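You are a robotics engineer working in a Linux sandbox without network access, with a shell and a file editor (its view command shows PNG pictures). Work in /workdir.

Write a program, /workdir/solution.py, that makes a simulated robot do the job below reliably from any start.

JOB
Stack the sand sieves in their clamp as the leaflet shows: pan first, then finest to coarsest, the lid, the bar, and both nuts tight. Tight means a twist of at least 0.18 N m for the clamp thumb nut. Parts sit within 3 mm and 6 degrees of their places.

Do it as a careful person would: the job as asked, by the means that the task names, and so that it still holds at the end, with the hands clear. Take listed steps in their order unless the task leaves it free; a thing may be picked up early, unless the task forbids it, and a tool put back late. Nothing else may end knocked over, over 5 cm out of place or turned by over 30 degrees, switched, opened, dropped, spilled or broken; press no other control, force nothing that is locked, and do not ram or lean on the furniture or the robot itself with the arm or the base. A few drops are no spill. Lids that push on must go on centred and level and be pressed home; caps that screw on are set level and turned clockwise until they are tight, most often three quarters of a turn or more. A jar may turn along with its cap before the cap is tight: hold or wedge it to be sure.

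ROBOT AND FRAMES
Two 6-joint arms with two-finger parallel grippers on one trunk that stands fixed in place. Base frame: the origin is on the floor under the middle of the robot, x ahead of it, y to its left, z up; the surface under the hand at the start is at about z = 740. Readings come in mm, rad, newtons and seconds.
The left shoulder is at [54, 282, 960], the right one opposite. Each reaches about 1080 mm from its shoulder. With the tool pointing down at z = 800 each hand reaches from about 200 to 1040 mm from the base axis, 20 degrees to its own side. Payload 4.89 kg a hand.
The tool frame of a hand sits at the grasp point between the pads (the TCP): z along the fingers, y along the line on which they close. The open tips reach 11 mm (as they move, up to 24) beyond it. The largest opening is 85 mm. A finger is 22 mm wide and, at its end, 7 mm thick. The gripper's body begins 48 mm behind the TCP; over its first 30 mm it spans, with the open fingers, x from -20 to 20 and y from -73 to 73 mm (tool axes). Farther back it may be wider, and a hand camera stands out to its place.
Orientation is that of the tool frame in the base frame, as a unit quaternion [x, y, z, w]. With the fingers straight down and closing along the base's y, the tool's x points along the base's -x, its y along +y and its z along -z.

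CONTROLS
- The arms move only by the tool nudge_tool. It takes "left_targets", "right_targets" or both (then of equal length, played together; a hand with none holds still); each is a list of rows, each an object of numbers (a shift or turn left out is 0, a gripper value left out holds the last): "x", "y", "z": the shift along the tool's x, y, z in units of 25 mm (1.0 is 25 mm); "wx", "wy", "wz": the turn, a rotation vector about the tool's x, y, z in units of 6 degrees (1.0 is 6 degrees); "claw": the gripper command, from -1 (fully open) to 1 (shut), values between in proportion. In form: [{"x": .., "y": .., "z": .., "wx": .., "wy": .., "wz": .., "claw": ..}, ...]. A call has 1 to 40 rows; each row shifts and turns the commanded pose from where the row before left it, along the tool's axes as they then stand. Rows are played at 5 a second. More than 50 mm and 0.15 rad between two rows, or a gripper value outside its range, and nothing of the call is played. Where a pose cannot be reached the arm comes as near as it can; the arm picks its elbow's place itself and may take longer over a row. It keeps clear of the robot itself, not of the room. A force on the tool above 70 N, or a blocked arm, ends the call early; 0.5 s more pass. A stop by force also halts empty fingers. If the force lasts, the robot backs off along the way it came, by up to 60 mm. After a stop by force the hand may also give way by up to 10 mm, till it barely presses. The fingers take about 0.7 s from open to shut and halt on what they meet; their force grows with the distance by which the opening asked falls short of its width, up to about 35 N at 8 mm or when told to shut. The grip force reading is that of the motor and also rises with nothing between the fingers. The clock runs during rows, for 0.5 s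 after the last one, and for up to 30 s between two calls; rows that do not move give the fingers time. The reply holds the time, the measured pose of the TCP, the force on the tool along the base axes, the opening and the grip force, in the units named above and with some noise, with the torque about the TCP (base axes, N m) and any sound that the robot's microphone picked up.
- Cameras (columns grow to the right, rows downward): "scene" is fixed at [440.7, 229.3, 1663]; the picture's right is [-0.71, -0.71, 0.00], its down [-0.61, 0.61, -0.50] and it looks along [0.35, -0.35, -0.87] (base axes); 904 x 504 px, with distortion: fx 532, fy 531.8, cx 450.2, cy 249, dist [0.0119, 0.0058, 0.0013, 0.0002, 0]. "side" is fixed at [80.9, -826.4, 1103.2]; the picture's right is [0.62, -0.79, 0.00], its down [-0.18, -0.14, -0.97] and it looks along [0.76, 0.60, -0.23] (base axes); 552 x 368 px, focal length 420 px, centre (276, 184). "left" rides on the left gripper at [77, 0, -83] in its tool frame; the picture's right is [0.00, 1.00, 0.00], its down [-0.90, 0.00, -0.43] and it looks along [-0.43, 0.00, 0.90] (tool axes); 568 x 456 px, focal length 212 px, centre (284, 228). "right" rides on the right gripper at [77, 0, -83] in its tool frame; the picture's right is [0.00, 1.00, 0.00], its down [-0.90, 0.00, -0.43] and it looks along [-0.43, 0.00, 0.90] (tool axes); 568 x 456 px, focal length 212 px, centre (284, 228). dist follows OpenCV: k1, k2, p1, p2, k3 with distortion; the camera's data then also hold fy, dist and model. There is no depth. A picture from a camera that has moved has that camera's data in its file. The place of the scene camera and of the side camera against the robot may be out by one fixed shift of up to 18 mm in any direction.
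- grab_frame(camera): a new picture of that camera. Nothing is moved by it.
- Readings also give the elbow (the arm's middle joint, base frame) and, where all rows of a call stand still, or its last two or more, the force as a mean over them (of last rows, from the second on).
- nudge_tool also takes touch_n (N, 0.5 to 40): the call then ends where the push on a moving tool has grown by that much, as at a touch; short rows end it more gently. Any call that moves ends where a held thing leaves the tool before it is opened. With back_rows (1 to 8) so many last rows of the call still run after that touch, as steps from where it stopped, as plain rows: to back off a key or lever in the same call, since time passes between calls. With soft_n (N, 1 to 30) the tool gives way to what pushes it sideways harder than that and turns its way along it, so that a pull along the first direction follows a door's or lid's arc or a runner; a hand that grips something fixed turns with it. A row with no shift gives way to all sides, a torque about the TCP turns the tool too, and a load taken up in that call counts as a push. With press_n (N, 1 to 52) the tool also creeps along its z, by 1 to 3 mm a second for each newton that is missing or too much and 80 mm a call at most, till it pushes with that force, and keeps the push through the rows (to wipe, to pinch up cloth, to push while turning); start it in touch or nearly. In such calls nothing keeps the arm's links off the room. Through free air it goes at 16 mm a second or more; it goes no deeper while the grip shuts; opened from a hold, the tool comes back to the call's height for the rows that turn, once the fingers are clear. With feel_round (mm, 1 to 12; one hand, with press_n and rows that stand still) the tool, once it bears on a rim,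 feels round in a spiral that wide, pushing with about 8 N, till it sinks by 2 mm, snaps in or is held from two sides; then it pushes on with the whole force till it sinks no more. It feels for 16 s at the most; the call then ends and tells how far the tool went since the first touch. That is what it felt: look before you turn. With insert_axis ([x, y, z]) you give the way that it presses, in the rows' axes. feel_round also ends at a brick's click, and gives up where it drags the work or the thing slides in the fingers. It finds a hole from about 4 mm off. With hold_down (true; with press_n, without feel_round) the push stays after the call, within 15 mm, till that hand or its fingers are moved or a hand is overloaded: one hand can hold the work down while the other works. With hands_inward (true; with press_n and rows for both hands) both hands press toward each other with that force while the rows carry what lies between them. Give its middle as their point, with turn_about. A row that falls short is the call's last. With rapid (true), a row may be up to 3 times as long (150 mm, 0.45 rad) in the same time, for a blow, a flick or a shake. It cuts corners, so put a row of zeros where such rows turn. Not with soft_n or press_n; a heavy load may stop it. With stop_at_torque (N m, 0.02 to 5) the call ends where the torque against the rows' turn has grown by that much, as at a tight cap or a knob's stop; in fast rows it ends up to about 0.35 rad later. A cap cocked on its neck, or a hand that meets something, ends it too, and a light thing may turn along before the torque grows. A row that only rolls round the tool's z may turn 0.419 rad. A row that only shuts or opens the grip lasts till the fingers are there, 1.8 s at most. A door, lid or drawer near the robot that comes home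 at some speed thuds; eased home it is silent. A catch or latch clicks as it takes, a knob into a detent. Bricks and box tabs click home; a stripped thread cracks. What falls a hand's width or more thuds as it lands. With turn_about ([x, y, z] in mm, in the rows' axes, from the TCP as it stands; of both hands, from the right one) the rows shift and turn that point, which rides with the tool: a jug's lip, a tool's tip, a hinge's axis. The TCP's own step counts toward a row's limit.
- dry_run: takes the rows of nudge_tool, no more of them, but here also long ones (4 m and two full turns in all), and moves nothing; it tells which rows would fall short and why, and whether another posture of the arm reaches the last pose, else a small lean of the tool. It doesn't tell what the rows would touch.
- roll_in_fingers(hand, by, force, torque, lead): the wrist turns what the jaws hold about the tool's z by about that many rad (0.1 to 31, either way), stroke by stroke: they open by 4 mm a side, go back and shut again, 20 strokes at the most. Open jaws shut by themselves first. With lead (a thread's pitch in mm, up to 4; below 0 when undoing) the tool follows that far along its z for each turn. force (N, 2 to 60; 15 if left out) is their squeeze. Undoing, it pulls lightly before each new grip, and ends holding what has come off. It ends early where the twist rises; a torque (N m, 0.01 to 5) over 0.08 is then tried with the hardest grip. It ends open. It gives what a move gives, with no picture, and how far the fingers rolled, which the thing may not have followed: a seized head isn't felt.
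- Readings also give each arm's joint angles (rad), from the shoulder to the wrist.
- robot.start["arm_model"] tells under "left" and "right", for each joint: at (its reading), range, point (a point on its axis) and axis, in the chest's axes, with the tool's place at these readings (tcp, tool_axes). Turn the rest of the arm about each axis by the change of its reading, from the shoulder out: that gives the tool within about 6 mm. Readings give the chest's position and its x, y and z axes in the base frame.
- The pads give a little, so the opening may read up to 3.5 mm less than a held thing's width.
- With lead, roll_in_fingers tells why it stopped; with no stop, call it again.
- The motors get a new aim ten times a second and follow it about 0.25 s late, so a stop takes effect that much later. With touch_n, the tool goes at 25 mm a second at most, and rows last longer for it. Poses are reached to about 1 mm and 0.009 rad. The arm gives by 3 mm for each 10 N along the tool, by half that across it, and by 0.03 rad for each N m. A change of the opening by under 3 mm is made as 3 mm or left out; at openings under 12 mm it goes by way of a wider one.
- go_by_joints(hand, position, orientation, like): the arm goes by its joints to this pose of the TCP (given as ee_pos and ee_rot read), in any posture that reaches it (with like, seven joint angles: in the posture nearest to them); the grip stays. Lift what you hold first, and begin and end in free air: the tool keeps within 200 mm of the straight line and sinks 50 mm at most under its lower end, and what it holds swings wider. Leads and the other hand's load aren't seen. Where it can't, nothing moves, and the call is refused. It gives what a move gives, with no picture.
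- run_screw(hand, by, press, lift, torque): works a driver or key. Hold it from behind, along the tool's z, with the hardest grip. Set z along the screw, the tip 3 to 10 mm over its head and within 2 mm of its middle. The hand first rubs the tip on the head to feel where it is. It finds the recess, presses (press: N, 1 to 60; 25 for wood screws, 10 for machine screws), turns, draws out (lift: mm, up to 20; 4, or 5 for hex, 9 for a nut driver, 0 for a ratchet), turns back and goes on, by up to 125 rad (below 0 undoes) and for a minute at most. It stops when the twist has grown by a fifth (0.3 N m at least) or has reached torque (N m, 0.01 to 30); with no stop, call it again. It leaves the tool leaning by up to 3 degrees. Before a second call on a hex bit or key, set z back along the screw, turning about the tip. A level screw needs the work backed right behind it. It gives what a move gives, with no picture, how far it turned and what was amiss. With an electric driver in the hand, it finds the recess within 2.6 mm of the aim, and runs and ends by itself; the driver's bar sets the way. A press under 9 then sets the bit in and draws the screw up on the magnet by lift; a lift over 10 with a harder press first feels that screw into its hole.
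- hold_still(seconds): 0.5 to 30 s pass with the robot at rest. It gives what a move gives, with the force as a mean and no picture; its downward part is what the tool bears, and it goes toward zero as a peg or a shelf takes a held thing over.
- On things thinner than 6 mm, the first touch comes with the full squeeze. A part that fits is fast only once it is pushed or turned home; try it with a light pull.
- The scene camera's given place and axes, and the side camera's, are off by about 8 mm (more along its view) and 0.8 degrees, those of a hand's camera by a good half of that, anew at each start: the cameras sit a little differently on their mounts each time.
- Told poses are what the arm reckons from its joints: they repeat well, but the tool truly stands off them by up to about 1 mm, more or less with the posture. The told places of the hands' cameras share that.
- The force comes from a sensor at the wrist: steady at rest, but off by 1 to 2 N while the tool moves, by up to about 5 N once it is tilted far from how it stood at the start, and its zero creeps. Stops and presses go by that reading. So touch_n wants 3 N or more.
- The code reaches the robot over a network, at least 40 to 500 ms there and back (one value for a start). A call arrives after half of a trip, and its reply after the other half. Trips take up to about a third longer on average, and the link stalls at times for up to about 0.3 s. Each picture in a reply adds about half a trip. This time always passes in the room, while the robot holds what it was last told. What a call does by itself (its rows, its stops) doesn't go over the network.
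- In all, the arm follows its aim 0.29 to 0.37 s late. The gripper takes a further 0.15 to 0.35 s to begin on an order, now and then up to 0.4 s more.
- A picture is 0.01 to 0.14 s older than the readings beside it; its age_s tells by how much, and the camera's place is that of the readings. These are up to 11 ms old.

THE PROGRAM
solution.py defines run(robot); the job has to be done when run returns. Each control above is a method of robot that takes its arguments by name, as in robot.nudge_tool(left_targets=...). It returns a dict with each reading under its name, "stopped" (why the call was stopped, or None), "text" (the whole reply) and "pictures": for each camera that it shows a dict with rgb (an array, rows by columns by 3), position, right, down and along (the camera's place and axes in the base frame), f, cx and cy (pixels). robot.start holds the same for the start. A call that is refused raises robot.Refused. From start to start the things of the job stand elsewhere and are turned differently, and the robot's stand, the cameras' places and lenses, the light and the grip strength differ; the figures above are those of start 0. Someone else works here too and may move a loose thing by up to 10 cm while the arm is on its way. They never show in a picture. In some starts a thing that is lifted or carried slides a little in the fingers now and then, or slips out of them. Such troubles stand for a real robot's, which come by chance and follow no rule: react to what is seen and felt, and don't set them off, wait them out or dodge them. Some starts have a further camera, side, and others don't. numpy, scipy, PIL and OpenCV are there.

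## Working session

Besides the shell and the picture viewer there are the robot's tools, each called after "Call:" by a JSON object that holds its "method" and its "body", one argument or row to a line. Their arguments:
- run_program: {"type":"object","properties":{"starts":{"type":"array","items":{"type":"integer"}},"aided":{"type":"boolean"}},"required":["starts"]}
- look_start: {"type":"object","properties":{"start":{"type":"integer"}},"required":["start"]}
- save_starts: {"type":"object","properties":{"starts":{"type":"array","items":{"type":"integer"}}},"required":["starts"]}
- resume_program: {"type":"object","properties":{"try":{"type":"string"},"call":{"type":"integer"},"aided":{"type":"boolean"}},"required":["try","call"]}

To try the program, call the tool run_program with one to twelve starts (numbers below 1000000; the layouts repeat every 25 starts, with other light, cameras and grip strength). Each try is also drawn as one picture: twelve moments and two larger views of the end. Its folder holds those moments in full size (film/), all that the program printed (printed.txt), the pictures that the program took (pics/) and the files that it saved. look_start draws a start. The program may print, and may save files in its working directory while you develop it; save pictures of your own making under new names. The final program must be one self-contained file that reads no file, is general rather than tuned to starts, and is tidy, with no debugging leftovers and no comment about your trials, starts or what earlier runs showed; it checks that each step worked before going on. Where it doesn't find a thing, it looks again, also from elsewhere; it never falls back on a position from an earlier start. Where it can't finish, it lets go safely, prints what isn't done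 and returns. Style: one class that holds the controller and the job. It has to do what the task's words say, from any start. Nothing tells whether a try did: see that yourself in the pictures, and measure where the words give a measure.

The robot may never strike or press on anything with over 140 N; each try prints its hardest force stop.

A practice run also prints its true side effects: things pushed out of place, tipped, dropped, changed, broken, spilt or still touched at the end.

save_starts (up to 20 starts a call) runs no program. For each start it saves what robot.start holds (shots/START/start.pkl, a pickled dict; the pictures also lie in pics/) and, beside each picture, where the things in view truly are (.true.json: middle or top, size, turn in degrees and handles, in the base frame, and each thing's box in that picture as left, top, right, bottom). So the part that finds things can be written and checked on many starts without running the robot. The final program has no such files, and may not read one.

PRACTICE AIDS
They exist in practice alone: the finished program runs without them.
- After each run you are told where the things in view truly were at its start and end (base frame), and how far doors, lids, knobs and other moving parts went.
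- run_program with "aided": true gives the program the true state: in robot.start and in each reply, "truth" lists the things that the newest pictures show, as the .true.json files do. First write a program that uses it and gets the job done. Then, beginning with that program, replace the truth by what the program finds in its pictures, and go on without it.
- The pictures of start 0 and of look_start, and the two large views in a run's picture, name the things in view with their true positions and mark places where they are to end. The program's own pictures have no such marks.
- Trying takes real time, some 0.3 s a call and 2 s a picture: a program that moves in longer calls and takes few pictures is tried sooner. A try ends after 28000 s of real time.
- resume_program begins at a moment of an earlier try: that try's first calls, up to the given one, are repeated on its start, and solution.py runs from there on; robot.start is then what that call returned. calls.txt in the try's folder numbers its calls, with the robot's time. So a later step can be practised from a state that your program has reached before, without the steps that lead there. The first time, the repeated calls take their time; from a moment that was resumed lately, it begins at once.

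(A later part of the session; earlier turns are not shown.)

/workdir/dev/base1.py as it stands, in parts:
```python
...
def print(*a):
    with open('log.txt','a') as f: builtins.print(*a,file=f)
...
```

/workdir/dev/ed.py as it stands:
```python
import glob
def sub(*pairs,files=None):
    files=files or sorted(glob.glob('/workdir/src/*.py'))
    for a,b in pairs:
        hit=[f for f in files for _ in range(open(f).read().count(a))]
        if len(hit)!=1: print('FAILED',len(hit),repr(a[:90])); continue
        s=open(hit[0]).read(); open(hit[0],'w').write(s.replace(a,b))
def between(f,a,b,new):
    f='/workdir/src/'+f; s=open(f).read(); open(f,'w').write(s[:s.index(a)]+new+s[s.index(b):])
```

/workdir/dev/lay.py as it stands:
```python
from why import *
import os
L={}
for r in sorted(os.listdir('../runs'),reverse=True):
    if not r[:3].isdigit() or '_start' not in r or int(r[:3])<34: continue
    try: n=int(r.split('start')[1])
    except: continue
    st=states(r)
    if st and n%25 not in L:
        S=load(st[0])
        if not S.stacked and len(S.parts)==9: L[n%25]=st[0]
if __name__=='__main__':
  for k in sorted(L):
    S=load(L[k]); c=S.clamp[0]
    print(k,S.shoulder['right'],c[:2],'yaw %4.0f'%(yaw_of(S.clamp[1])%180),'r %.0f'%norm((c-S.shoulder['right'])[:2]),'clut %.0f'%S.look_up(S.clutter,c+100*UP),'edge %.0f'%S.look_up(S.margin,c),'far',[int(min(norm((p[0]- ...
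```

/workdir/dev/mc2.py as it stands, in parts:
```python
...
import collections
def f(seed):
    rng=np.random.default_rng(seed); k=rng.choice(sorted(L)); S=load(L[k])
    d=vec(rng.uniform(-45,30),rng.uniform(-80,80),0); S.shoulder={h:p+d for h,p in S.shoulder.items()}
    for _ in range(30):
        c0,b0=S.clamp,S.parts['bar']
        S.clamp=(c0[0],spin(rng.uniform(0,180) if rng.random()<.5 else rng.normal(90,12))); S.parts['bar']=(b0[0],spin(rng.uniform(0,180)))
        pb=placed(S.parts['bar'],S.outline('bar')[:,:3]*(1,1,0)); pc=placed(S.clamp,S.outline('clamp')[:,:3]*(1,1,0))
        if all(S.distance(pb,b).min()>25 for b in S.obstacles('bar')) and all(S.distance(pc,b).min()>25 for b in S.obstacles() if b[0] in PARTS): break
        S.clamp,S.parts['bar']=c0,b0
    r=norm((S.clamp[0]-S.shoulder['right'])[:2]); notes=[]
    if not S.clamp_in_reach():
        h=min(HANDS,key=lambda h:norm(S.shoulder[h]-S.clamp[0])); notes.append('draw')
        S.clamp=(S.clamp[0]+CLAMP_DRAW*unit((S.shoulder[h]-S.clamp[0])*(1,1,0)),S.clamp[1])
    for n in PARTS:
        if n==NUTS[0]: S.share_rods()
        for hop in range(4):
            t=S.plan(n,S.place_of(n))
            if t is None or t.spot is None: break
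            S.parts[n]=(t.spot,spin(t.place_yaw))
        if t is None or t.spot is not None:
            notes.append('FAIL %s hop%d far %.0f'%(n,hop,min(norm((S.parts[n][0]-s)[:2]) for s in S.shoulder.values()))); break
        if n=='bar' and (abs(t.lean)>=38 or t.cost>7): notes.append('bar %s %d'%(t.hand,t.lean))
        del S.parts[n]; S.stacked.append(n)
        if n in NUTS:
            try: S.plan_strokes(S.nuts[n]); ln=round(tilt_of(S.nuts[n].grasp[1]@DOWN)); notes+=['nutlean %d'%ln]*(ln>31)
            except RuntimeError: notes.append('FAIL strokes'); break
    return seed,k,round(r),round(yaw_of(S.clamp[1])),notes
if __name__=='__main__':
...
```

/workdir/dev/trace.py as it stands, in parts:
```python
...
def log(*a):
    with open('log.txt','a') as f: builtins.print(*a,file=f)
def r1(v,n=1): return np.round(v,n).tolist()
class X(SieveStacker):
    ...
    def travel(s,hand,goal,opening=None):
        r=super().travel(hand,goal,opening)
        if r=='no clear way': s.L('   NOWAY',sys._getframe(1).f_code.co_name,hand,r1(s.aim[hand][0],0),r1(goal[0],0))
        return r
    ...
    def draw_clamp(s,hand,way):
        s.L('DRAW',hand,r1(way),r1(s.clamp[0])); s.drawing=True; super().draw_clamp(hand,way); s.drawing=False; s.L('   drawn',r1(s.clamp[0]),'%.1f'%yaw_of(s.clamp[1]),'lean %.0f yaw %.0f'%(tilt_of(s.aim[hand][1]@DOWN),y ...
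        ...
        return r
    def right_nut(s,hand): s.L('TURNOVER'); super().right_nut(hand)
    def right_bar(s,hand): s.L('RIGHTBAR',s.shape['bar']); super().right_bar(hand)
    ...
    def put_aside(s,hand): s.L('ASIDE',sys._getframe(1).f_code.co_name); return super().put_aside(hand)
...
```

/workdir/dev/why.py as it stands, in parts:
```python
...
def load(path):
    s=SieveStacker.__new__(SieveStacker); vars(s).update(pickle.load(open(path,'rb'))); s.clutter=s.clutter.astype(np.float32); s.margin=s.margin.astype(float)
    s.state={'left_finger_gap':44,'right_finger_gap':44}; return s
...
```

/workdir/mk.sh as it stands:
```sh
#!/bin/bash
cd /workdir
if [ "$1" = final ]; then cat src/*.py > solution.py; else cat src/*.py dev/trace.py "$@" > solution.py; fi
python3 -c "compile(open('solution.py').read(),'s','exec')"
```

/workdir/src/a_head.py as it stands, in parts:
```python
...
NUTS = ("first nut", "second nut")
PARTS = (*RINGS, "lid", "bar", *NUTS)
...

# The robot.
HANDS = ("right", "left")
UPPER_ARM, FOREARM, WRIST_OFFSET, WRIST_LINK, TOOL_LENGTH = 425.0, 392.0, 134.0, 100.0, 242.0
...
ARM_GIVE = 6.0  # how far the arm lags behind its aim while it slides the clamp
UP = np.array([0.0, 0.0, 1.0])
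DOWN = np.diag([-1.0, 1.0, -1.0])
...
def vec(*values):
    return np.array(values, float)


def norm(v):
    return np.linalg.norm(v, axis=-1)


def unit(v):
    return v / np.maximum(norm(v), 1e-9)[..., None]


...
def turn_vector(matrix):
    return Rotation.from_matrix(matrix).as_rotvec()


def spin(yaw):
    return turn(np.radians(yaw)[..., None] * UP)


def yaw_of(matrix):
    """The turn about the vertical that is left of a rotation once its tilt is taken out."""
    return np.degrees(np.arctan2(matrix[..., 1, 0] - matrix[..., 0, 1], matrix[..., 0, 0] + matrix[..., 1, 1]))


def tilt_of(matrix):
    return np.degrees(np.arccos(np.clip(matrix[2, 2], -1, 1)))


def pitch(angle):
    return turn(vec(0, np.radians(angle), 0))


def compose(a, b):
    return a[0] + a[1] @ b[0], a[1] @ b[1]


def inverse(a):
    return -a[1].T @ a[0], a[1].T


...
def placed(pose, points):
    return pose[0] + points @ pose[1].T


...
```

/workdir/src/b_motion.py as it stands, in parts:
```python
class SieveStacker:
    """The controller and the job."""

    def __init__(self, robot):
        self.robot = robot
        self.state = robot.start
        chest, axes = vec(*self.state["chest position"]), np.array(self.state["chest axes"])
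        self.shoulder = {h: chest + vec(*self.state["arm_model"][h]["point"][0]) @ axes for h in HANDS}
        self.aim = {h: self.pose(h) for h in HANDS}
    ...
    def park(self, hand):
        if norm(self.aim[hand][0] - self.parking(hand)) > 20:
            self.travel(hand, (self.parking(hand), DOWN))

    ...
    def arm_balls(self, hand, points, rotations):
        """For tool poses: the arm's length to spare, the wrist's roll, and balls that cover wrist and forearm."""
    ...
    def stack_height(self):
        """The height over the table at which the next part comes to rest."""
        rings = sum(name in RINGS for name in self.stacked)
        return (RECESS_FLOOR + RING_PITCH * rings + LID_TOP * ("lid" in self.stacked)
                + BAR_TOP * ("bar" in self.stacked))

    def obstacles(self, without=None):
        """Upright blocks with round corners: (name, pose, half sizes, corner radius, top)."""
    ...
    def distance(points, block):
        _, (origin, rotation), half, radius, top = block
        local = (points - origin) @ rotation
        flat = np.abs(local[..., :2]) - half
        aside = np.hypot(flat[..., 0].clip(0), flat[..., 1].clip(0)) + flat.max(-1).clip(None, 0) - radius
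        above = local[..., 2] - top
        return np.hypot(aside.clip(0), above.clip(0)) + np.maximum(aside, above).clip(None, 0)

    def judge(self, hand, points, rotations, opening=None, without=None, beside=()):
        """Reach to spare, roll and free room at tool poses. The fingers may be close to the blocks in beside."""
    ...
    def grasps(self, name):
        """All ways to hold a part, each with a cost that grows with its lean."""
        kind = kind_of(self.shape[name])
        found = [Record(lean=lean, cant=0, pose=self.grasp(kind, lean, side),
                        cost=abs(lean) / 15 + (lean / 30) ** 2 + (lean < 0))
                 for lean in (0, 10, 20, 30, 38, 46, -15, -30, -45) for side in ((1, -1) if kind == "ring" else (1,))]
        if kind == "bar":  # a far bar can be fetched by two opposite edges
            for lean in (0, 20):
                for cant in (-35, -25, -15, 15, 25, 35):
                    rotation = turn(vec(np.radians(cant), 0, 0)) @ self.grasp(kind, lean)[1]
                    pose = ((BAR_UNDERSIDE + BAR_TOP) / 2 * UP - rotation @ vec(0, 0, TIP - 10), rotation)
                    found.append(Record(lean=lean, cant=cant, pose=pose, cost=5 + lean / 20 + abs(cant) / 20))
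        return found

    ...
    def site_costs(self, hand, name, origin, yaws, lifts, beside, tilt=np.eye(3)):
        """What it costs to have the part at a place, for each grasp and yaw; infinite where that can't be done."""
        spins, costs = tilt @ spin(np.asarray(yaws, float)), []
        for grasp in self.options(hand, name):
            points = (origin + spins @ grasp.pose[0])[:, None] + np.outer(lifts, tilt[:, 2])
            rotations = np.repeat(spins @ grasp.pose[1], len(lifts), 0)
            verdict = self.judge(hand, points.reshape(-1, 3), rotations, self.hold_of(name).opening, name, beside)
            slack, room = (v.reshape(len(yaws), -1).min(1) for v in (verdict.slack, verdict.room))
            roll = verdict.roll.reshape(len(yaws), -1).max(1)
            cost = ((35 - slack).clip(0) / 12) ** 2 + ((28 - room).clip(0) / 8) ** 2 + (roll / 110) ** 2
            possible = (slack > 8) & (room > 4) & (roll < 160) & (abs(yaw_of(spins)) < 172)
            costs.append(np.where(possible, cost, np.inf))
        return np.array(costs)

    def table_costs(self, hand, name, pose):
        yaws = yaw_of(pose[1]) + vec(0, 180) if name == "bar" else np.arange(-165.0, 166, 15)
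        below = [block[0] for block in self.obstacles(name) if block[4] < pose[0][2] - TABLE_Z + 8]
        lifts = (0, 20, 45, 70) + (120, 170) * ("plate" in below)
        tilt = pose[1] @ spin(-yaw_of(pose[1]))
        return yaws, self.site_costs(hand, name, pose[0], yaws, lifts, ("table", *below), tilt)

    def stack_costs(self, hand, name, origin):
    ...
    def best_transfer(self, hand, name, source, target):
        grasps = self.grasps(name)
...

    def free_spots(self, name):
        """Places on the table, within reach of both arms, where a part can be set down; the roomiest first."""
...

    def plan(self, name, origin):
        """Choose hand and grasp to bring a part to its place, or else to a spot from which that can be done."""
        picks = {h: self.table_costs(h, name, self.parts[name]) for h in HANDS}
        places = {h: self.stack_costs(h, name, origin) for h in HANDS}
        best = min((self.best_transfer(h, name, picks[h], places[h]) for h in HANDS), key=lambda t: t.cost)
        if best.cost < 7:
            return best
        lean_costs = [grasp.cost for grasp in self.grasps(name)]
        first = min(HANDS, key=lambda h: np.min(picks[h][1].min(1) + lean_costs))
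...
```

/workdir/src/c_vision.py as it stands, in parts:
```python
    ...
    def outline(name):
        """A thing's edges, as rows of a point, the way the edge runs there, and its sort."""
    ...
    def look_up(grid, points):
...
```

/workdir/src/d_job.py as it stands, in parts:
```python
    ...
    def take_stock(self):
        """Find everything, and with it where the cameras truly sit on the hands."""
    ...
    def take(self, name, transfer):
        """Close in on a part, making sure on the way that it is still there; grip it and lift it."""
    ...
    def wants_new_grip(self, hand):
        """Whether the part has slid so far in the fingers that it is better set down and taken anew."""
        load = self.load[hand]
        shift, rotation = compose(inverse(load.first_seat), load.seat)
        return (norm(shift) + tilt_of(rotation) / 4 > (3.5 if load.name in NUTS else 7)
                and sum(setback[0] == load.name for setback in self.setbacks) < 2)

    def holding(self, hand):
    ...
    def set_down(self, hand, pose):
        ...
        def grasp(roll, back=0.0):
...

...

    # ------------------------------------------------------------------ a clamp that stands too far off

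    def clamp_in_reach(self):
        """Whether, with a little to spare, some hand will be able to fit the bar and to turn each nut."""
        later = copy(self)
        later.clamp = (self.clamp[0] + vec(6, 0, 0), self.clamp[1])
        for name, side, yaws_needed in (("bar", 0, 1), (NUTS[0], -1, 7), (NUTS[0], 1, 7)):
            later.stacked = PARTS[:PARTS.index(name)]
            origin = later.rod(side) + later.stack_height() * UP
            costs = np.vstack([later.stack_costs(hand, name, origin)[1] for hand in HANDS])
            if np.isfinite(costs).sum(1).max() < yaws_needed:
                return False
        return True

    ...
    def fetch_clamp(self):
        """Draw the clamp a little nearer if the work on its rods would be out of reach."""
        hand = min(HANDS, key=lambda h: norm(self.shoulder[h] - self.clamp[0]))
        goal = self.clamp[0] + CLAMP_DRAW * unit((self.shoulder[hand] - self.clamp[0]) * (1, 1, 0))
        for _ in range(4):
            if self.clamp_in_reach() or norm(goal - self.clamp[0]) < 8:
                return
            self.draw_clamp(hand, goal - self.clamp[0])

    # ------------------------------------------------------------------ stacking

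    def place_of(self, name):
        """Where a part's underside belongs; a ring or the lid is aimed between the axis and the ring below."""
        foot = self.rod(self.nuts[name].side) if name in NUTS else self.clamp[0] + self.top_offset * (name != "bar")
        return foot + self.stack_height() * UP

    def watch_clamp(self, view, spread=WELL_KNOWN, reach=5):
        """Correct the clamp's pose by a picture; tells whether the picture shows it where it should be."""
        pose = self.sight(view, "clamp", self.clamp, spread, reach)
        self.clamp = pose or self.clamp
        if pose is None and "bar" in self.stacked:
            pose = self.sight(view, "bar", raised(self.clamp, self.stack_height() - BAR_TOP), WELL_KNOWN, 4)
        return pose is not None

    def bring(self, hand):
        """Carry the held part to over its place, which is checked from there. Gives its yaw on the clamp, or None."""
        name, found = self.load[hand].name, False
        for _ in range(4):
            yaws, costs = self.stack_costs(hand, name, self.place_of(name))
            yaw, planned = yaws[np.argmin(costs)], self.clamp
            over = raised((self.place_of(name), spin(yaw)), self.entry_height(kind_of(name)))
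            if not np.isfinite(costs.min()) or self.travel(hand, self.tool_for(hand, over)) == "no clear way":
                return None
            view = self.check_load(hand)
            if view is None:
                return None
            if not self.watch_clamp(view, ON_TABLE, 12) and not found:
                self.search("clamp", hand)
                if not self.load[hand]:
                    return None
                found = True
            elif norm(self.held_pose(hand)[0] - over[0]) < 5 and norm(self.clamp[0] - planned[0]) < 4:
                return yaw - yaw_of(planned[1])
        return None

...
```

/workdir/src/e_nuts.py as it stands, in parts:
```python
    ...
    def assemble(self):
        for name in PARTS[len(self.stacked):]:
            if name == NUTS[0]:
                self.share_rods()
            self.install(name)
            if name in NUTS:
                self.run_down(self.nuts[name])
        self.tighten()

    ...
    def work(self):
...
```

```bash
cd /workdir/dev; python3 - <<'E'
from ed import *
sub(('''            costs = np.vstack([later.stack_costs(hand, name, origin)[1] for hand in HANDS])
''','''            steep = [abs(grasp.lean) <= 30 for grasp in self.grasps(name)]
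            costs = np.vstack([later.stack_costs(hand, name, origin)[1][steep] for hand in HANDS])
'''))
s=open('mc2.py').read()
s=s.replace("def f(seed):","def f(seed,keep=False):").replace("    return seed,k,","    if keep: return S,n\n    return seed,k,")
open('mc2.py','w').write(s)
E
cat > why2.py <<'E'
from mc2 import *
for seed in map(int,sys.argv[1:]):
    S,n=f(seed,True); p=S.parts[n]; print(seed,n,p[0],yaw_of(p[1]),'clamp',S.clamp[0],S.shoulder,'clut',S.look_up(S.clutter,p[0]+20*UP))
    for h in HANDS:
        if norm(S.shoulder[h]-p[0])>1250: continue
        print(' ',h,'place',S.stack_costs(h,n,S.place_of(n))[1].min(),'pick',S.table_costs(h,n,p)[1].min())
        yaws=yaw_of(p[1])+vec(0,180) if n=='bar' else np.arange(-165.,166,15); res=[]
        for g in S.grasps(n):
            for yaw in yaws:
                q=compose((p[0],spin(yaw)),g.pose); P=q[0]+np.outer((0,20,45,70),UP); R=np.array([q[1]]*4)
                v=S.judge(h,P,R,44,n,('table',)); c=S.clutter; S.clutter=np.full((1,1,1),np.inf); w=S.judge(h,P,R,44,n,('table',)); S.clutter=c
                res.append((min(v.slack.min()-8,v.room.min()-4),'lean %d cant %d yaw %4.0f slack %4.0f roll %4.0f room %s (%4.0f)'%(g.lean,g.cant,yaw,v.slack.min(),v.roll.max(),v.room,w.room.min())))
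        for r in sorted(res)[-3:]: print('     ',r[1])
E
python3 why2.py 26 142 186 190
```

```text
26 second nut [ 938. -198.  740.] 4.360496002934025e-13 clamp [ 888. -341.  740.] {'right': array([  32., -489.,  960.]), 'left': array([ 32., 351., 960.])} clut 94.125
  right place 0.08511361306756209 pick inf
      lean 10 cant 0 yaw    0 slack   11 roll   10 room [-0.  7. 25. 26.] (  -0)
      lean -15 cant 0 yaw -165 slack   34 roll  174 room [2. 7. 8. 8.] (   2)
      lean 10 cant 0 yaw   15 slack   13 roll    5 room [ 3. 12. 14. 14.] (   3)
  left place 0.06188869713772959 pick inf
      lean 46 cant 0 yaw  -60 slack    3 roll   33 room [ 9. 19. 37. 48.] (   9)
      lean -45 cant 0 yaw  135 slack   16 roll  161 room [ 2. 13. 31. 31.] (   2)
      lean 46 cant 0 yaw  -45 slack   17 roll   18 room [ 2. 13. 32. 32.] (   2)
142 bar [977. -63. 740.] 85.40411262027779 clamp [ 864. -201.  740.] {'right': array([  23., -396.,  960.]), 'left': array([ 23., 444., 960.])} clut 132.0
  right place 0.5946035454044185 pick inf
      lean 20 cant 35 yaw  265 slack  -13 roll  113 room [-7. -3.  3. 17.] (  -7)
      lean 0 cant -25 yaw   85 slack    3 roll   73 room [-3. 11. 12. 26.] (  -3)
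      lean 0 cant 25 yaw  265 slack    3 roll  107 room [-3. 17. 32. 39.] (  -3)
  left place inf pick inf
      lean 0 cant -35 yaw   85 slack  -37 roll  106 room [ 1.  1.  1. 12.] (   1)
      lean 0 cant 35 yaw  265 slack  -37 roll   74 room [23. 25. 25. 25.] (  23)
      lean 20 cant 35 yaw  265 slack  -15 roll   79 room [21. 37. 50. 53.] (  21)
186 bar [977. -63. 740.] 85.40411262027779 clamp [ 864. -201.  740.] {'right': array([  63., -361.,  960.]), 'left': array([ 63., 479., 960.])} clut 132.0
  right place 0.5259241545703562 pick inf
      lean 0 cant 25 yaw  265 slack   53 roll  105 room [-3. 16. 33. 39.] (  -3)
      lean 0 cant -15 yaw   85 slack   17 roll   75 room [ 0. 17. 26. 39.] (   0)
      lean 0 cant 15 yaw  265 slack   17 roll  105 room [ 0. 17. 40. 55.] (   0)
  left place inf pick inf
      lean 0 cant 35 yaw  265 slack  -23 roll   72 room [23. 25. 25. 25.] (  23)
      lean 20 cant 25 yaw  265 slack  -20 roll   75 room [30. 37. 52. 63.] (  30)
      lean 20 cant 35 yaw  265 slack    3 roll   76 room [21. 37. 50. 53.] (  21)
190 lid [1061.  208.  740.] -6.547143015908304e-12 clamp [ 887. -163.  740.] {'right': array([  21., -341.,  960.]), 'left': array([ 21., 499., 960.])} clut 139.75
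  right place 0.04684780719778691 pick inf
      lean 46 cant 0 yaw   45 slack -102 roll   20 room [-44. -44. -44. -43.] ( -44)
      lean -45 cant 0 yaw -150 slack  -98 roll  173 room [ -9.  -9. -10.  -9.] ( -10)
      lean 46 cant 0 yaw   30 slack  -96 roll    7 room [-9. -9. -9. -9.] (  -9)
  left place inf pick inf
      lean 46 cant 0 yaw  -30 slack   -3 roll   19 room [21. 41. 66. 91.] (  21)
      lean -45 cant 0 yaw  165 slack   -1 roll  174 room [ 38.  58.  83. 108.] (  38)
      lean 46 cant 0 yaw  -15 slack    1 roll    5 room [21. 41. 66. 91.] (  21)
```

```bash
cd /workdir/dev; cat > mc3.py <<'E'
from lay import *
from multiprocessing import Pool
import collections
# parts dropped at random spots near the clamp or far out
def f(seed):
    rng=np.random.default_rng(seed); k=rng.choice(sorted(L)); S=load(L[k]); out=[]
    parts=dict(S.parts); c0=S.clamp
    for n in PARTS:
        S.stacked=list(PARTS[:PARTS.index(n)]); S.parts={m:p for m,p in parts.items() if m not in S.stacked}; S.clamp=c0
        a=rng.uniform(0,2*np.pi); p=(parts[n][0]+rng.uniform(30,100)*vec(np.cos(a),np.sin(a),0),spin(rng.uniform(-40,40))@parts[n][1])
        pts=placed(p,S.outline(n)[:,:3]*(1,1,0))
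        if min(S.distance(pts,b).min() for b in S.obstacles(n))<20 or S.look_up(S.margin,pts).min()<15: continue
        S.parts[n]=p
        cost=lambda: min(S.table_costs(h,n,p)[1].min() for h in HANDS)
        c=cost(); r=[k,n,p[0][:2],round(norm(p[0]-c0[0])),round(min(norm((p[0]-s)[:2]) for s in S.shoulder.values())),round(c,1)]
        if c>25:
            st=S.stacked; S.stacked=[]; r.append(round(cost(),1)); S.stacked=st
            S.clamp=(c0[0]+35*unit((S.shoulder['right']-c0[0])*(1,1,0)),c0[1]); r.append(round(cost(),1))
        out.append(r)
    return out
if __name__=='__main__':
    R=sum(Pool(2).map(f,range(int(sys.argv[1]))),[]); print(len(R))
    for r in R:
        if len(r)>6: print(*r)
E
OMP_NUM_THREADS=1 timeout 500 python3 mc3.py 200; cd ..; cat > dev/x11.py <<'E'
def run(robot):
    s=X(robot); h='right'
    for yaw,lean,z in ((-76,0,980),(0,46,790),(15,10,800)):
        R=spin(float(yaw))@pitch(-lean)@DOWN; P=s.shoulder[h]*(1,1,0)+np.outer(np.arange(800,1150.),spin(14.)[:,0])+z*UP
        sl=s.arm_balls(h,P,np.array([R]*len(P)))[0]
        for want in (8,5,3,1,-1,-3,-6):
            p=P[np.argmin(abs(sl-want))]; d,Q=compose(inverse(s.aim[h]),(p,R))
            r=robot.dry_run(right_targets=[dict(zip(("x","y","z","wx","wy","wz"),map(float,[*d/25,*np.degrees(turn_vector(Q))/6])))])
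            log(yaw,lean,want,r['text'][:150].replace('\n',' '))
E
./mk.sh dev/x11.py
```

```text
1166
18 second nut [ 994. -227.] 155 954 inf 8.1 inf
13 first nut [1080.  153.] 381 1054 inf inf inf
18 second nut [ 980. -132.] 229 965 inf inf inf
0 bar [1063.  -41.] 256 1073 inf inf inf
18 second nut [ 966. -221.] 143 927 inf 3.9 11.0
0 bar [997. -91.] 172 993 inf 9.2 inf
6 lid [1121.  261.] 484 1073 inf inf inf
0 bar [1009.  -79.] 189 1008 inf inf inf
```

Call:
{"method": "run_program", "body": {
  "starts": [24],
  "aided": true
}}

```text
start 24: the program ran to its end; ended at 5 s after 21 calls; force stops 0; side effects: none; picture: runs/046_start24/film.png
truly, at the start (base frame, mm): sieve clamp middle [908.0, -206.0, 841.0], turned 104.0 degrees; catch pan middle [757.0, -428.0, 757.0], turned -65.0 degrees; blue sieve middle [949.0, 15.0, 757.0], turned 1.0 degrees; green sieve middle [714.0, -597.0, 757.0], turned -1.0 degrees; yellow sieve middle [792.0, 85.0, 757.0], turned 81.0 degrees; red sieve middle [961.0, -475.0, 757.0], turned 25.0 degrees; sieve lid middle [701.0, -56.0, 753.0], turned -20.0 degrees; clamp bar middle [703.0, -186.0, 757.0], turned 166.0 degrees; clamp thumb nut middle [853.0, 198.0, 747.0], turned -53.0 degrees; clamp thumb nut middle [808.0, -583.0, 747.0], turned -175.0 degrees
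truly, at the end (base frame, mm): sieve clamp middle [908.0, -206.0, 841.0], turned 104.0 degrees; catch pan middle [757.0, -428.0, 757.0], turned -65.0 degrees; blue sieve middle [949.0, 15.0, 757.0], turned 1.0 degrees; green sieve middle [714.0, -597.0, 757.0], turned -1.0 degrees; yellow sieve middle [792.0, 85.0, 757.0], turned 81.0 degrees; red sieve middle [961.0, -475.0, 757.0], turned 25.0 degrees; sieve lid middle [701.0, -56.0, 753.0], turned -20.0 degrees; clamp bar middle [703.0, -186.0, 757.0], turned 166.0 degrees; clamp thumb nut middle [853.0, 198.0, 747.0], turned -53.0 degrees; clamp thumb nut middle [808.0, -583.0, 747.0], turned -175.0 degrees
```

```bash
cd /workdir; cat runs/046*/log.txt | cut -c1-170
```

```text
-76 0 8 every row is in reach
-76 0 5 every row is in reach
-76 0 3 every row is in reach
-76 0 1 every row is in reach
-76 0 -1 every row is in reach
-76 0 -3 every row is in reach
-76 0 -6 right hand would fall short: row 1 (row 1: joint 3 at its end (1 is at the shoulder); short by 6.0 mm and 0.017 rad; no clear posture reaches the last
0 46 8 every row is in reach
0 46 5 every row is in reach
0 46 3 every row is in reach
0 46 1 every row is in reach
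0 46 -1 every row is in reach
0 46 -3 right hand would fall short: row 1 (row 1: joint 3 at its end (1 is at the shoulder); short by 4.0 mm and 0.0 rad; no clear posture reaches the last p
0 46 -6 right hand would fall short: row 1 (row 1: joint 3 at its end (1 is at the shoulder); short by 8.0 mm and 0.017 rad; no clear posture reaches the last
15 10 8 every row is in reach
15 10 5 every row is in reach
15 10 3 every row is in reach
15 10 1 every row is in reach
15 10 -1 every row is in reach
15 10 -3 every row is in reach
15 10 -6 right hand would fall short: row 1 (row 1: joint 3 at its end (1 is at the shoulder); short by 7.0 mm and 0.0 rad; no clear posture reaches the last p
```

```bash
cd /workdir/dev; python3 - <<'E'
from ed import *
s=open('/workdir/src/b_motion.py').read()
s=s[:s.index('    def plan(self, name, origin):')]+'''    def fetch_costs(self, name):
        return {h: self.table_costs(h, name, self.parts[name]) for h in HANDS}

    def detours(self, name, picks, places, count):
        """Transfers of a part to the most promising free spots; the cost of each includes the way on from there."""
        lean_costs = [grasp.cost for grasp in self.grasps(name)]
        first = min(HANDS, key=lambda h: np.min(picks[h][1].min(1) + lean_costs))
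        second = min(HANDS, key=lambda h: np.min(places[h][1].min(1) + lean_costs))

        def promise(spot):
            stretch = sum(max(0.0, norm((spot[0] - self.shoulder[h])[:2]) - 850) for h in (first, second))
            return 0.3 * stretch - spot[2] + 0.01 * norm(spot[0] - self.parts[name][0])

        legs = []
        for spot, yaw, room in sorted(self.free_spots(name), key=promise):
            if len(legs) < count and all(norm(spot - leg.spot) >= 50 or yaw != leg.lie for leg in legs):
                pose = (spot, spin(yaw))
                leg = self.best_transfer(first, name, picks[first], self.table_costs(first, name, pose))
                again = self.foresee(name).table_costs(second, name, pose)
                leg.cost += self.best_transfer(second, name, again, places[second]).cost + 4 + (45 - room) / 15
                leg.spot, leg.lie = spot, yaw
                legs.append(leg)
        return legs

    def plan(self, name, origin):
        """Choose hand and grasp to bring a part to its place, or else to a spot from which that can be done."""
        picks, places = self.fetch_costs(name), {h: self.stack_costs(h, name, origin) for h in HANDS}
        transfers = [self.best_transfer(h, name, picks[h], places[h]) for h in HANDS]
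        direct = min(transfer.cost for transfer in transfers)
        if direct >= 7:
            transfers += self.detours(name, picks, places, 40 if name == "bar" or direct > LAST_RESORT else 5)
        return cheapest(transfers)

    def foresee(self, name):
        """A copy of this controller, for planning only, that takes all parts before this one to be stacked."""
        later = copy(self)
        later.stacked = PARTS[:PARTS.index(name)]
        later.parts = {part: pose for part, pose in self.parts.items() if part not in later.stacked}
        return later
'''
open('/workdir/src/b_motion.py','w').write(s)
sub(('''class SieveStacker:''','''def cheapest(choices):
    """The choice that costs the least, or None if none can be carried out."""
    return min((choice for choice in choices if np.isfinite(choice.cost)), key=lambda c: c.cost, default=None)


class SieveStacker:'''),
('''UP = np.array([0.0, 0.0, 1.0])''','''LAST_RESORT = 40.0  # the cost of a grasp that leaves the arm next to no reach or room to spare
UP = np.array([0.0, 0.0, 1.0])'''),
('''            possible = (slack > 8) & (room > 4) & (roll < 160) & (abs(yaw_of(spins)) < 172)
''','''            cost += LAST_RESORT * (slack < 8) + LAST_RESORT * (room < 4)
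            possible = (slack > 2) & (room > -3) & (roll < 160) & (abs(yaw_of(spins)) < 172)
'''),
('''                        cost=abs(lean) / 15 + (lean / 30) ** 2 + (lean < 0))
                 for lean in (0, 10, 20, 30, 38, 46, -15, -30, -45) for side in ((1, -1) if kind == "ring" else (1,))]''',
'''                        cost=abs(lean) / 15 + (lean / 30) ** 2 + (lean < 0) + LAST_RESORT / 2 * (lean > 50))
                 for lean in LEANS for side in ((1, -1) if kind == "ring" else (1,))]'''),
('''
# The robot.''','''LEANS = (0, 10, 20, 30, 38, 46, 56, -15, -30, -45)

# The robot.'''),
('''        later = copy(self)
        later.clamp = (self.clamp[0] + vec(6, 0, 0), self.clamp[1])
        for name, side, yaws_needed in (("bar", 0, 1), (NUTS[0], -1, 7), (NUTS[0], 1, 7)):
            later.stacked = PARTS[:PARTS.index(name)]
''','''        for name, side, yaws_needed in (("bar", 0, 1), (NUTS[0], -1, 7), (NUTS[0], 1, 7)):
            later = self.foresee(name)
            later.clamp = (self.clamp[0] + vec(6, 0, 0), self.clamp[1])
'''),
('if np.isfinite(costs).sum(1).max() < yaws_needed:','if (costs < LAST_RESORT).sum(1).max() < yaws_needed:'),
('a clamp that stands too far off','keeping the work within reach'),
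('''            self.draw_clamp(hand, goal - self.clamp[0])
''','''            self.draw_clamp(hand, goal - self.clamp[0])

    def easy_to_fetch(self, name):
        return min(costs.min() for _, costs in self.fetch_costs(name).values()) < LAST_RESORT

    def fetch_early(self, name):
        """Move a part into the open if by its turn the stack would be in the hands' way to it."""
        later = self.foresee(name)
        if later.easy_to_fetch(name) or not self.easy_to_fetch(name):
            return
        places = {h: later.stack_costs(h, name, self.clamp[0] + later.stack_height() * UP) for h in HANDS}
        transfer = cheapest(self.detours(name, self.fetch_costs(name), places, 40))
        if transfer and self.take(name, transfer):
            if not self.set_down(transfer.hand, (transfer.spot, spin(transfer.place_yaw))):
                self.put_aside(transfer.hand)
'''),
('''        for name in PARTS[len(self.stacked):]:
''','''        for name in PARTS[len(self.stacked):]:
            for later in PARTS[len(self.stacked) + 1:]:
                self.fetch_early(later)
'''))
sub(('    def right_nut(s,hand):','''    def take(s,name,p):
        if sys._getframe(1).f_code.co_name!='install': s.L('EARLY',name,p.hand,'lean',p.lean,round(p.pick_yaw),round(p.place_yaw),r1(p.spot[:2],0),'cost %.1f'%p.cost)
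        return super().take(name,p)
    def right_nut(s,hand):'''),files=['trace.py'])
E
sed -i 's/if c>25:/if c>39:/' mc3.py; OMP_NUM_THREADS=1 timeout 500 python3 mc3.py 200; python3 -c "
from mc2 import *
for s in (26,142,186,190): print(f(s))
for k in sorted(L):
    S=load(L[k]); print(k,S.clamp_in_reach(),[n for n in PARTS if not S.foresee(n).easy_to_fetch(n)],end='; ')
"
```

```text
1166
18 second nut [ 994. -227.] 155 954 inf 8.1 inf
13 first nut [1080.  153.] 381 1054 52.8 52.8 52.8
18 second nut [ 980. -132.] 229 965 50.0 50.0 50.0
0 bar [1063.  -41.] 256 1073 inf inf inf
18 second nut [ 966. -221.] 143 927 51.7 3.9 11.0
0 bar [997. -91.] 172 993 inf 9.2 inf
6 lid [1121.  261.] 484 1073 46.2 46.2 46.2
0 bar [1009.  -79.] 189 1008 inf 51.4 inf
(26, np.int64(18), 868, 106, [])
(142, np.int64(0), 864, 90, ['FAIL bar hop0 far 1010'])
(186, np.int64(0), 817, 90, [])
(190, np.int64(6), 884, 118, [])
0 True []; 1 True []; 2 True []; 3 True []; 4 True []; 5 True []; 6 True []; 7 True []; 8 True []; 9 True []; 10 True []; 11 True []; 12 True []; 13 True []; 14 True []; 15 True []; 16 True []; 17 True []; 18 True []; 19 True []; 22 True []; 24 False []; 
```

```bash
cd /workdir/dev; python3 - <<'E'
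from ed import *
sub(('''        name, found = self.load[hand].name, False
''','''        name, found = self.load[hand].name, False
        limit = np.inf if self.setbacks_with(name) else LAST_RESORT
'''),
('''            if not np.isfinite(costs.min()) or self.travel(''','''            if costs.min() >= limit or self.travel('''),
('''        return (norm(shift) + tilt_of(rotation) / 4 > (3.5 if load.name in NUTS else 7)
                and sum(setback[0] == load.name for setback in self.setbacks) < 2)
''','''        slid = norm(shift) + tilt_of(rotation) / 4 > (3.5 if load.name in NUTS else 7)
        return slid and self.setbacks_with(load.name) < 2

    def setbacks_with(self, name):
        return sum(setback[0] == name for setback in self.setbacks)
'''))
E
cat > x12.py <<'E'
def run(robot):
    s=X(robot); s.take_stock(); c=s.clamp[0]
    def put(near,x,y):
        name=min(s.parts,key=lambda n:norm(s.parts[n][0][:2]-near)); pose=(vec(x,y,740),np.eye(3))
        for _ in range(3):
            t=cheapest([s.best_transfer(h,name,s.table_costs(h,name,s.parts[name]),s.table_costs(h,name,pose)) for h in HANDS]); t.spot=pose[0]
            if s.take(name,t): s.set_down(t.hand,(pose[0],spin(t.place_yaw))); break
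        s.park(t.hand)
    if norm(c[:2]-(888,-341))<9: put((937,-200),970,-222)
    elif norm(c[:2]-(864,-201))<9: s.draw_clamp('right',vec(8,30,0))
    elif norm(c[:2]-(887,-163))<9: put((1063,209),1115,258)
    elif norm(c[:2]-(906,-185))<9: put((999,198),1076,155)
    s.L('STAGED'); s.take_stock=lambda:None
    try: s.work()
    except Exception: log(traceback.format_exc()); raise
    s.L('END',len(s.stacked),getattr(s,'tests',''))
E
cd ..; ./mk.sh dev/x12.py; awk 'length>120{print FILENAME":"FNR": "length}' src/*.py
```

```text
(no output)
```

Call:
{"method": "run_program", "body": {
  "starts": [18,0,6,13,24],
  "aided": true
}}

```text
start 18: the program crashed; ended at 101 s after 52 calls; force stops 0; side effects: sieve nut0 is still touched; picture: runs/047_start18/film.png
truly, at the start (base frame, mm): sieve clamp middle [887.0, -342.0, 841.0], turned 4.0 degrees; catch pan middle [676.0, -486.0, 757.0], turned 36.0 degrees; blue sieve middle [797.0, -92.0, 757.0], turned -72.0 degrees; green sieve middle [698.0, -729.0, 757.0], turned 143.0 degrees; yellow sieve middle [955.0, 57.0, 757.0], turned 72.0 degrees; red sieve middle [916.0, -575.0, 757.0], turned 161.0 degrees; sieve lid middle [623.0, -72.0, 753.0], turned -57.0 degrees; clamp bar middle [730.0, -297.0, 757.0], turned -77.0 degrees; clamp thumb nut middle [937.0, -200.0, 747.0], turned -136.0 degrees; clamp thumb nut middle [779.0, -604.0, 747.0], turned -34.0 degrees
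truly, at the end (base frame, mm): sieve clamp middle [887.0, -342.0, 841.0], turned 4.0 degrees; catch pan middle [676.0, -486.0, 757.0], turned 36.0 degrees; blue sieve middle [797.0, -92.0, 757.0], turned -72.0 degrees; green sieve middle [698.0, -729.0, 757.0], turned 143.0 degrees; yellow sieve middle [955.0, 57.0, 757.0], turned 72.0 degrees; red sieve middle [916.0, -575.0, 757.0], turned 161.0 degrees; sieve lid middle [623.0, -72.0, 753.0], turned -57.0 degrees; clamp bar middle [730.0, -297.0, 757.0], turned -77.0 degrees; clamp thumb nut middle [971.0, -222.0, 747.0], turned -136.0 degrees; clamp thumb nut middle [779.0, -604.0, 747.0], turned -34.0 degrees; sieve leaflet middle [1137.0, -318.0, 873.0], turned -83.0 degrees
Traceback (most recent call last):
  File "solution.py", line 1638, in run
    if norm(c[:2]-(888,-341))<9: put((937,-200),970,-222)
                                 ~~~^^^^^^^^^^^^^^^^^^^^^
  File "solution.py", line 1636, in put
    if s.take(name,t): s.set_down(t.hand,(pose[0],spin(t.place_yaw))); break
                       ~~~~~~~~~~^^^^^^^^^^^^^^^^^^^^^^^^^^^^^^^^^^^^
  File "solution.py", line 1040, in set_down
    self.lower(hand, 18)
    ~~~~~~~~~~^^^^^^^^^^
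  File "solution.py", line 1596, in lower
    s.L('   lowered',n,r1(s.held_pose(hand)[0]-s.place_of(n)),'F',s.state[hand+'_ft_force'],'gap',s.gap(hand))
                                               ~~~~~~~~~~^^^
  File "solution.py", line 1208, in place_of
    foot = self.rod(self.nuts[name].side) if name in NUTS else self.clamp[0] + self.top_offset * (name != "bar")
                    ~~~~~~~~~^^^^^^
KeyError: 'first nut'

start 0: the program crashed; ended at 85 s after 37 calls; force stops 0; side effects: none; picture: runs/047_start0/film.png
truly, at the start (base frame, mm): sieve clamp middle [865.0, -200.0, 841.0], turned -90.0 degrees; catch pan middle [722.0, -262.0, 757.0], turned 5.0 degrees; blue sieve middle [883.0, -27.0, 757.0], turned 89.0 degrees; green sieve middle [898.0, -658.0, 757.0], turned 59.0 degrees; yellow sieve middle [757.0, 136.0, 757.0], turned -60.0 degrees; red sieve middle [985.0, -386.0, 757.0], turned 164.0 degrees; sieve lid middle [719.0, -80.0, 753.0], turned 82.0 degrees; clamp bar middle [977.0, -62.0, 757.0], turned 85.0 degrees; clamp thumb nut middle [915.0, 125.0, 747.0], turned -102.0 degrees; clamp thumb nut middle [884.0, -390.0, 747.0], turned 132.0 degrees
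truly, at the end (base frame, mm): sieve clamp middle [874.0, -170.0, 841.0], turned -90.0 degrees; catch pan middle [722.0, -262.0, 757.0], turned 5.0 degrees; blue sieve middle [884.0, -19.0, 757.0], turned 89.0 degrees; green sieve middle [898.0, -658.0, 757.0], turned 59.0 degrees; yellow sieve middle [757.0, 136.0, 757.0], turned -60.0 degrees; red sieve middle [985.0, -386.0, 757.0], turned 164.0 degrees; sieve lid middle [719.0, -80.0, 753.0], turned 82.0 degrees; clamp bar middle [977.0, -62.0, 757.0], turned 85.0 degrees; clamp thumb nut middle [915.0, 125.0, 747.0], turned -102.0 degrees; clamp thumb nut middle [884.0, -390.0, 747.0], turned 132.0 degrees
Traceback (most recent call last):
  File "solution.py", line 1643, in run
    try: s.work()
         ~~~~~~^^
  File "solution.py", line 1495, in work
    self.assemble()
    ~~~~~~~~~~~~~^^
  File "solution.py", line 1475, in assemble
    self.install(name)
    ~~~~~~~~~~~~^^^^^^
  File "solution.py", line 1616, in install
    def install(s,name): s.dump(name); return super().install(name)
                         ~~~~~~^^^^^^
  File "solution.py", line 1615, in dump
    pickle.dump(d,open('state_%d.pkl'%s.calls,'wb'))
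    ~~~~~~~~~~~^^^^^^^^^^^^^^^^^^^^^^^^^^^^^^^^^^^^^
AttributeError: Can't get local object 'run.<locals>.<lambda>'

start 6: the program crashed; ended at 100 s after 47 calls; force stops 0; side effects: none; picture: runs/047_start6/film.png
truly, at the start (base frame, mm): sieve clamp middle [888.0, -162.0, 841.0], turned 131.0 degrees; catch pan middle [744.0, -404.0, 757.0], turned 80.0 degrees; blue sieve middle [898.0, 67.0, 757.0], turned -56.0 degrees; green sieve middle [735.0, -586.0, 757.0], turned 112.0 degrees; yellow sieve middle [713.0, 95.0, 757.0], turned 99.0 degrees; red sieve middle [911.0, -369.0, 757.0], turned -145.0 degrees; sieve lid middle [1063.0, 209.0, 753.0], turned 31.0 degrees; clamp bar middle [696.0, -182.0, 757.0], turned -110.0 degrees; clamp thumb nut middle [768.0, -7.0, 747.0], turned 169.0 degrees; clamp thumb nut middle [842.0, -554.0, 747.0], turned 31.0 degrees
truly, at the end (base frame, mm): sieve clamp middle [888.0, -162.0, 841.0], turned 131.0 degrees; catch pan middle [744.0, -404.0, 757.0], turned 80.0 degrees; blue sieve middle [898.0, 67.0, 757.0], turned -56.0 degrees; green sieve middle [735.0, -586.0, 757.0], turned 112.0 degrees; yellow sieve middle [713.0, 95.0, 757.0], turned 99.0 degrees; red sieve middle [911.0, -369.0, 757.0], turned -145.0 degrees; sieve lid middle [1115.0, 258.0, 753.0], turned 16.0 degrees; clamp bar middle [696.0, -182.0, 757.0], turned -110.0 degrees; clamp thumb nut middle [768.0, -7.0, 747.0], turned 169.0 degrees; clamp thumb nut middle [842.0, -554.0, 747.0], turned 31.0 degrees
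Traceback (most recent call last):
  File "solution.py", line 1643, in run
    try: s.work()
         ~~~~~~^^
  File "solution.py", line 1495, in work
    self.assemble()
    ~~~~~~~~~~~~~^^
  File "solution.py", line 1475, in assemble
    self.install(name)
    ~~~~~~~~~~~~^^^^^^
  File "solution.py", line 1616, in install
    def install(s,name): s.dump(name); return super().install(name)
                         ~~~~~~^^^^^^
  File "solution.py", line 1615, in dump
    pickle.dump(d,open('state_%d.pkl'%s.calls,'wb'))
    ~~~~~~~~~~~^^^^^^^^^^^^^^^^^^^^^^^^^^^^^^^^^^^^^
AttributeError: Can't get local object 'run.<locals>.<lambda>'

start 13: the program crashed; ended at 86 s after 49 calls; force stops 0; side effects: sieve nut0 is still touched; picture: runs/047_start13/film.png
truly, at the start (base frame, mm): sieve clamp middle [907.0, -184.0, 841.0], turned -128.0 degrees; catch pan middle [738.0, -378.0, 757.0], turned -85.0 degrees; blue sieve middle [886.0, 50.0, 757.0], turned -165.0 degrees; green sieve middle [745.0, -569.0, 757.0], turned 82.0 degrees; yellow sieve middle [789.0, 193.0, 757.0], turned 6.0 degrees; red sieve middle [985.0, -391.0, 757.0], turned 163.0 degrees; sieve lid middle [694.0, 42.0, 753.0], turned 5.0 degrees; clamp bar middle [742.0, -140.0, 757.0], turned -84.0 degrees; clamp thumb nut middle [999.0, 198.0, 747.0], turned -134.0 degrees; clamp thumb nut middle [899.0, -623.0, 747.0], turned -150.0 degrees
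truly, at the end (base frame, mm): sieve clamp middle [907.0, -184.0, 841.0], turned -128.0 degrees; catch pan middle [738.0, -378.0, 757.0], turned -85.0 degrees; blue sieve middle [886.0, 50.0, 757.0], turned -165.0 degrees; green sieve middle [745.0, -569.0, 757.0], turned 82.0 degrees; yellow sieve middle [789.0, 193.0, 757.0], turned 6.0 degrees; red sieve middle [985.0, -391.0, 757.0], turned 163.0 degrees; sieve lid middle [694.0, 42.0, 753.0], turned 5.0 degrees; clamp bar middle [742.0, -140.0, 757.0], turned -84.0 degrees; clamp thumb nut middle [1078.0, 154.0, 747.0], turned -104.0 degrees; clamp thumb nut middle [899.0, -623.0, 747.0], turned -150.0 degrees; sieve leaflet middle [1155.0, -80.0, 873.0], turned -86.0 degrees
Traceback (most recent call last):
  File "solution.py", line 1641, in run
    elif norm(c[:2]-(906,-185))<9: put((999,198),1076,155)
                                   ~~~^^^^^^^^^^^^^^^^^^^^
  File "solution.py", line 1636, in put
    if s.take(name,t): s.set_down(t.hand,(pose[0],spin(t.place_yaw))); break
                       ~~~~~~~~~~^^^^^^^^^^^^^^^^^^^^^^^^^^^^^^^^^^^^
  File "solution.py", line 1040, in set_down
    self.lower(hand, 18)
    ~~~~~~~~~~^^^^^^^^^^
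  File "solution.py", line 1596, in lower
    s.L('   lowered',n,r1(s.held_pose(hand)[0]-s.place_of(n)),'F',s.state[hand+'_ft_force'],'gap',s.gap(hand))
                                               ~~~~~~~~~~^^^
  File "solution.py", line 1208, in place_of
    foot = self.rod(self.nuts[name].side) if name in NUTS else self.clamp[0] + self.top_offset * (name != "bar")
                    ~~~~~~~~~^^^^^^
KeyError: 'second nut'

start 24: the program crashed; ended at 147 s after 63 calls; force stops 1, the hardest at 70 N; side effects: none; picture: runs/047_start24/film.png
truly, at the start (base frame, mm): sieve clamp middle [908.0, -206.0, 841.0], turned 104.0 degrees; catch pan middle [757.0, -428.0, 757.0], turned -65.0 degrees; blue sieve middle [949.0, 15.0, 757.0], turned 1.0 degrees; green sieve middle [714.0, -597.0, 757.0], turned -1.0 degrees; yellow sieve middle [792.0, 85.0, 757.0], turned 81.0 degrees; red sieve middle [961.0, -475.0, 757.0], turned 25.0 degrees; sieve lid middle [701.0, -56.0, 753.0], turned -20.0 degrees; clamp bar middle [703.0, -186.0, 757.0], turned 166.0 degrees; clamp thumb nut middle [853.0, 198.0, 747.0], turned -53.0 degrees; clamp thumb nut middle [808.0, -583.0, 747.0], turned -175.0 degrees
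truly, at the end (base frame, mm): sieve clamp middle [874.0, -213.0, 841.0], turned 105.0 degrees; catch pan middle [757.0, -428.0, 757.0], turned -65.0 degrees; blue sieve middle [949.0, 15.0, 757.0], turned 1.0 degrees; green sieve middle [714.0, -597.0, 757.0], turned -1.0 degrees; yellow sieve middle [792.0, 85.0, 757.0], turned 81.0 degrees; red sieve middle [961.0, -475.0, 757.0], turned 25.0 degrees; sieve lid middle [701.0, -56.0, 753.0], turned -20.0 degrees; clamp bar middle [703.0, -186.0, 757.0], turned 166.0 degrees; clamp thumb nut middle [853.0, 198.0, 747.0], turned -53.0 degrees; clamp thumb nut middle [808.0, -583.0, 747.0], turned -175.0 degrees
Traceback (most recent call last):
  File "solution.py", line 1643, in run
    try: s.work()
         ~~~~~~^^
  File "solution.py", line 1495, in work
    self.assemble()
    ~~~~~~~~~~~~~^^
  File "solution.py", line 1475, in assemble
    self.install(name)
    ~~~~~~~~~~~~^^^^^^
  File "solution.py", line 1616, in install
    def install(s,name): s.dump(name); return super().install(name)
                         ~~~~~~^^^^^^
  File "solution.py", line 1615, in dump
    pickle.dump(d,open('state_%d.pkl'%s.calls,'wb'))
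    ~~~~~~~~~~~^^^^^^^^^^^^^^^^^^^^^^^^^^^^^^^^^^^^^
AttributeError: Can't get local object 'run.<locals>.<lambda>'
```

```bash
cd /workdir; for f in runs/047*/log.txt; do echo $f; grep -v "register\|lowered\|      at \|STROKES\|False, 'cost [0-4]\.\|  held " $f | cut -c1-170 | head -24; done
```

```text
runs/047_start0/log.txt
[26 t46 p11] DRAW right [8.0, 30.0, 0.0] [865.1, -200.1, 740.0]
[36 t81 p13]    see watch_clamp clamp OK q0.92 n148 d [-2.4, -1.2, 0.0] [-0.0, -0.0, 0.3] at [874.2, -169.4, 740.0] tilt 0.0 true [874.0, -170.0, 841.0] 0 -90.0
[36 t81 p13]    drawn [874.2, -169.4, 740.0] 90.3 lean 10 yaw 40 err [0.0, 1.0, 0.0] tilt 0/0
[36 t81 p13] STAGED
Traceback (most recent call last):
  File "solution.py", line 1643, in run
    try: s.work()
         ~~~~~~^^
  File "solution.py", line 1495, in work
    self.assemble()
    ~~~~~~~~~~~~~^^
  File "solution.py", line 1475, in assemble
    self.install(name)
    ~~~~~~~~~~~~^^^^^^
  File "solution.py", line 1616, in install
    def install(s,name): s.dump(name); return super().install(name)
                         ~~~~~~^^^^^^
  File "solution.py", line 1615, in dump
    pickle.dump(d,open('state_%d.pkl'%s.calls,'wb'))
    ~~~~~~~~~~~^^^^^^^^^^^^^^^^^^^^^^^^^^^^^^^^^^^^^
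AttributeError: Can't get local object 'run.<locals>.<lambda>'

runs/047_start13/log.txt
[26 t46 p11] EARLY second nut left lean -45 105 135 [1076.0, 155.0] cost 21.8
runs/047_start18/log.txt
[26 t51 p11] EARLY first nut right lean 38 15 15 [970.0, -222.0] cost 9.3
runs/047_start24/log.txt
[52 t106 p23] STAGED
[52 t106 p23] DRAW right [-33.9, -8.6, 0.0] [908.0, -205.2, 740.0]
[60 t140 p24]    STOP move stopped in row 5 (right hand): the force on the tool passed its limit at 70 N (the readings are from after the F [-0.4, -0.9, 2.5] gap 0.0
[62 t143 p25]    see watch_clamp clamp OK q0.90 n141 d [1.2, -9.9, 0.0] [-0.0, 0.0, 0.1] at [873.7, -212.8, 740.0] tilt 0.0 true [874.0, -213.0, 841.0] 0 105.0
[62 t143 p25]    drawn [873.7, -212.8, 740.0] 104.5 lean 0 yaw -30 err [-0.0, 0.0, 0.0] tilt 0/0
Traceback (most recent call last):
  File "solution.py", line 1643, in run
    try: s.work()
         ~~~~~~^^
  File "solution.py", line 1495, in work
    self.assemble()
    ~~~~~~~~~~~~~^^
  File "solution.py", line 1475, in assemble
    self.install(name)
    ~~~~~~~~~~~~^^^^^^
  File "solution.py", line 1616, in install
    def install(s,name): s.dump(name); return super().install(name)
                         ~~~~~~^^^^^^
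  File "solution.py", line 1615, in dump
    pickle.dump(d,open('state_%d.pkl'%s.calls,'wb'))
    ~~~~~~~~~~~^^^^^^^^^^^^^^^^^^^^^^^^^^^^^^^^^^^^^
AttributeError: Can't get local object 'run.<locals>.<lambda>'

runs/047_start6/log.txt
[26 t54 p11] EARLY lid left lean 46 0 -15 [1115.0, 258.0] cost 10.3
[47 t100 p15] STAGED
Traceback (most recent call last):
  File "solution.py", line 1643, in run
    try: s.work()
         ~~~~~~^^
  File "solution.py", line 1495, in work
    self.assemble()
    ~~~~~~~~~~~~~^^
  File "solution.py", line 1475, in assemble
    self.install(name)
    ~~~~~~~~~~~~^^^^^^
  File "solution.py", line 1616, in install
    def install(s,name): s.dump(name); return super().install(name)
                         ~~~~~~^^^^^^
  File "solution.py", line 1615, in dump
    pickle.dump(d,open('state_%d.pkl'%s.calls,'wb'))
    ~~~~~~~~~~~^^^^^^^^^^^^^^^^^^^^^^^^^^^^^^^^^^^^^
AttributeError: Can't get local object 'run.<locals>.<lambda>'
```

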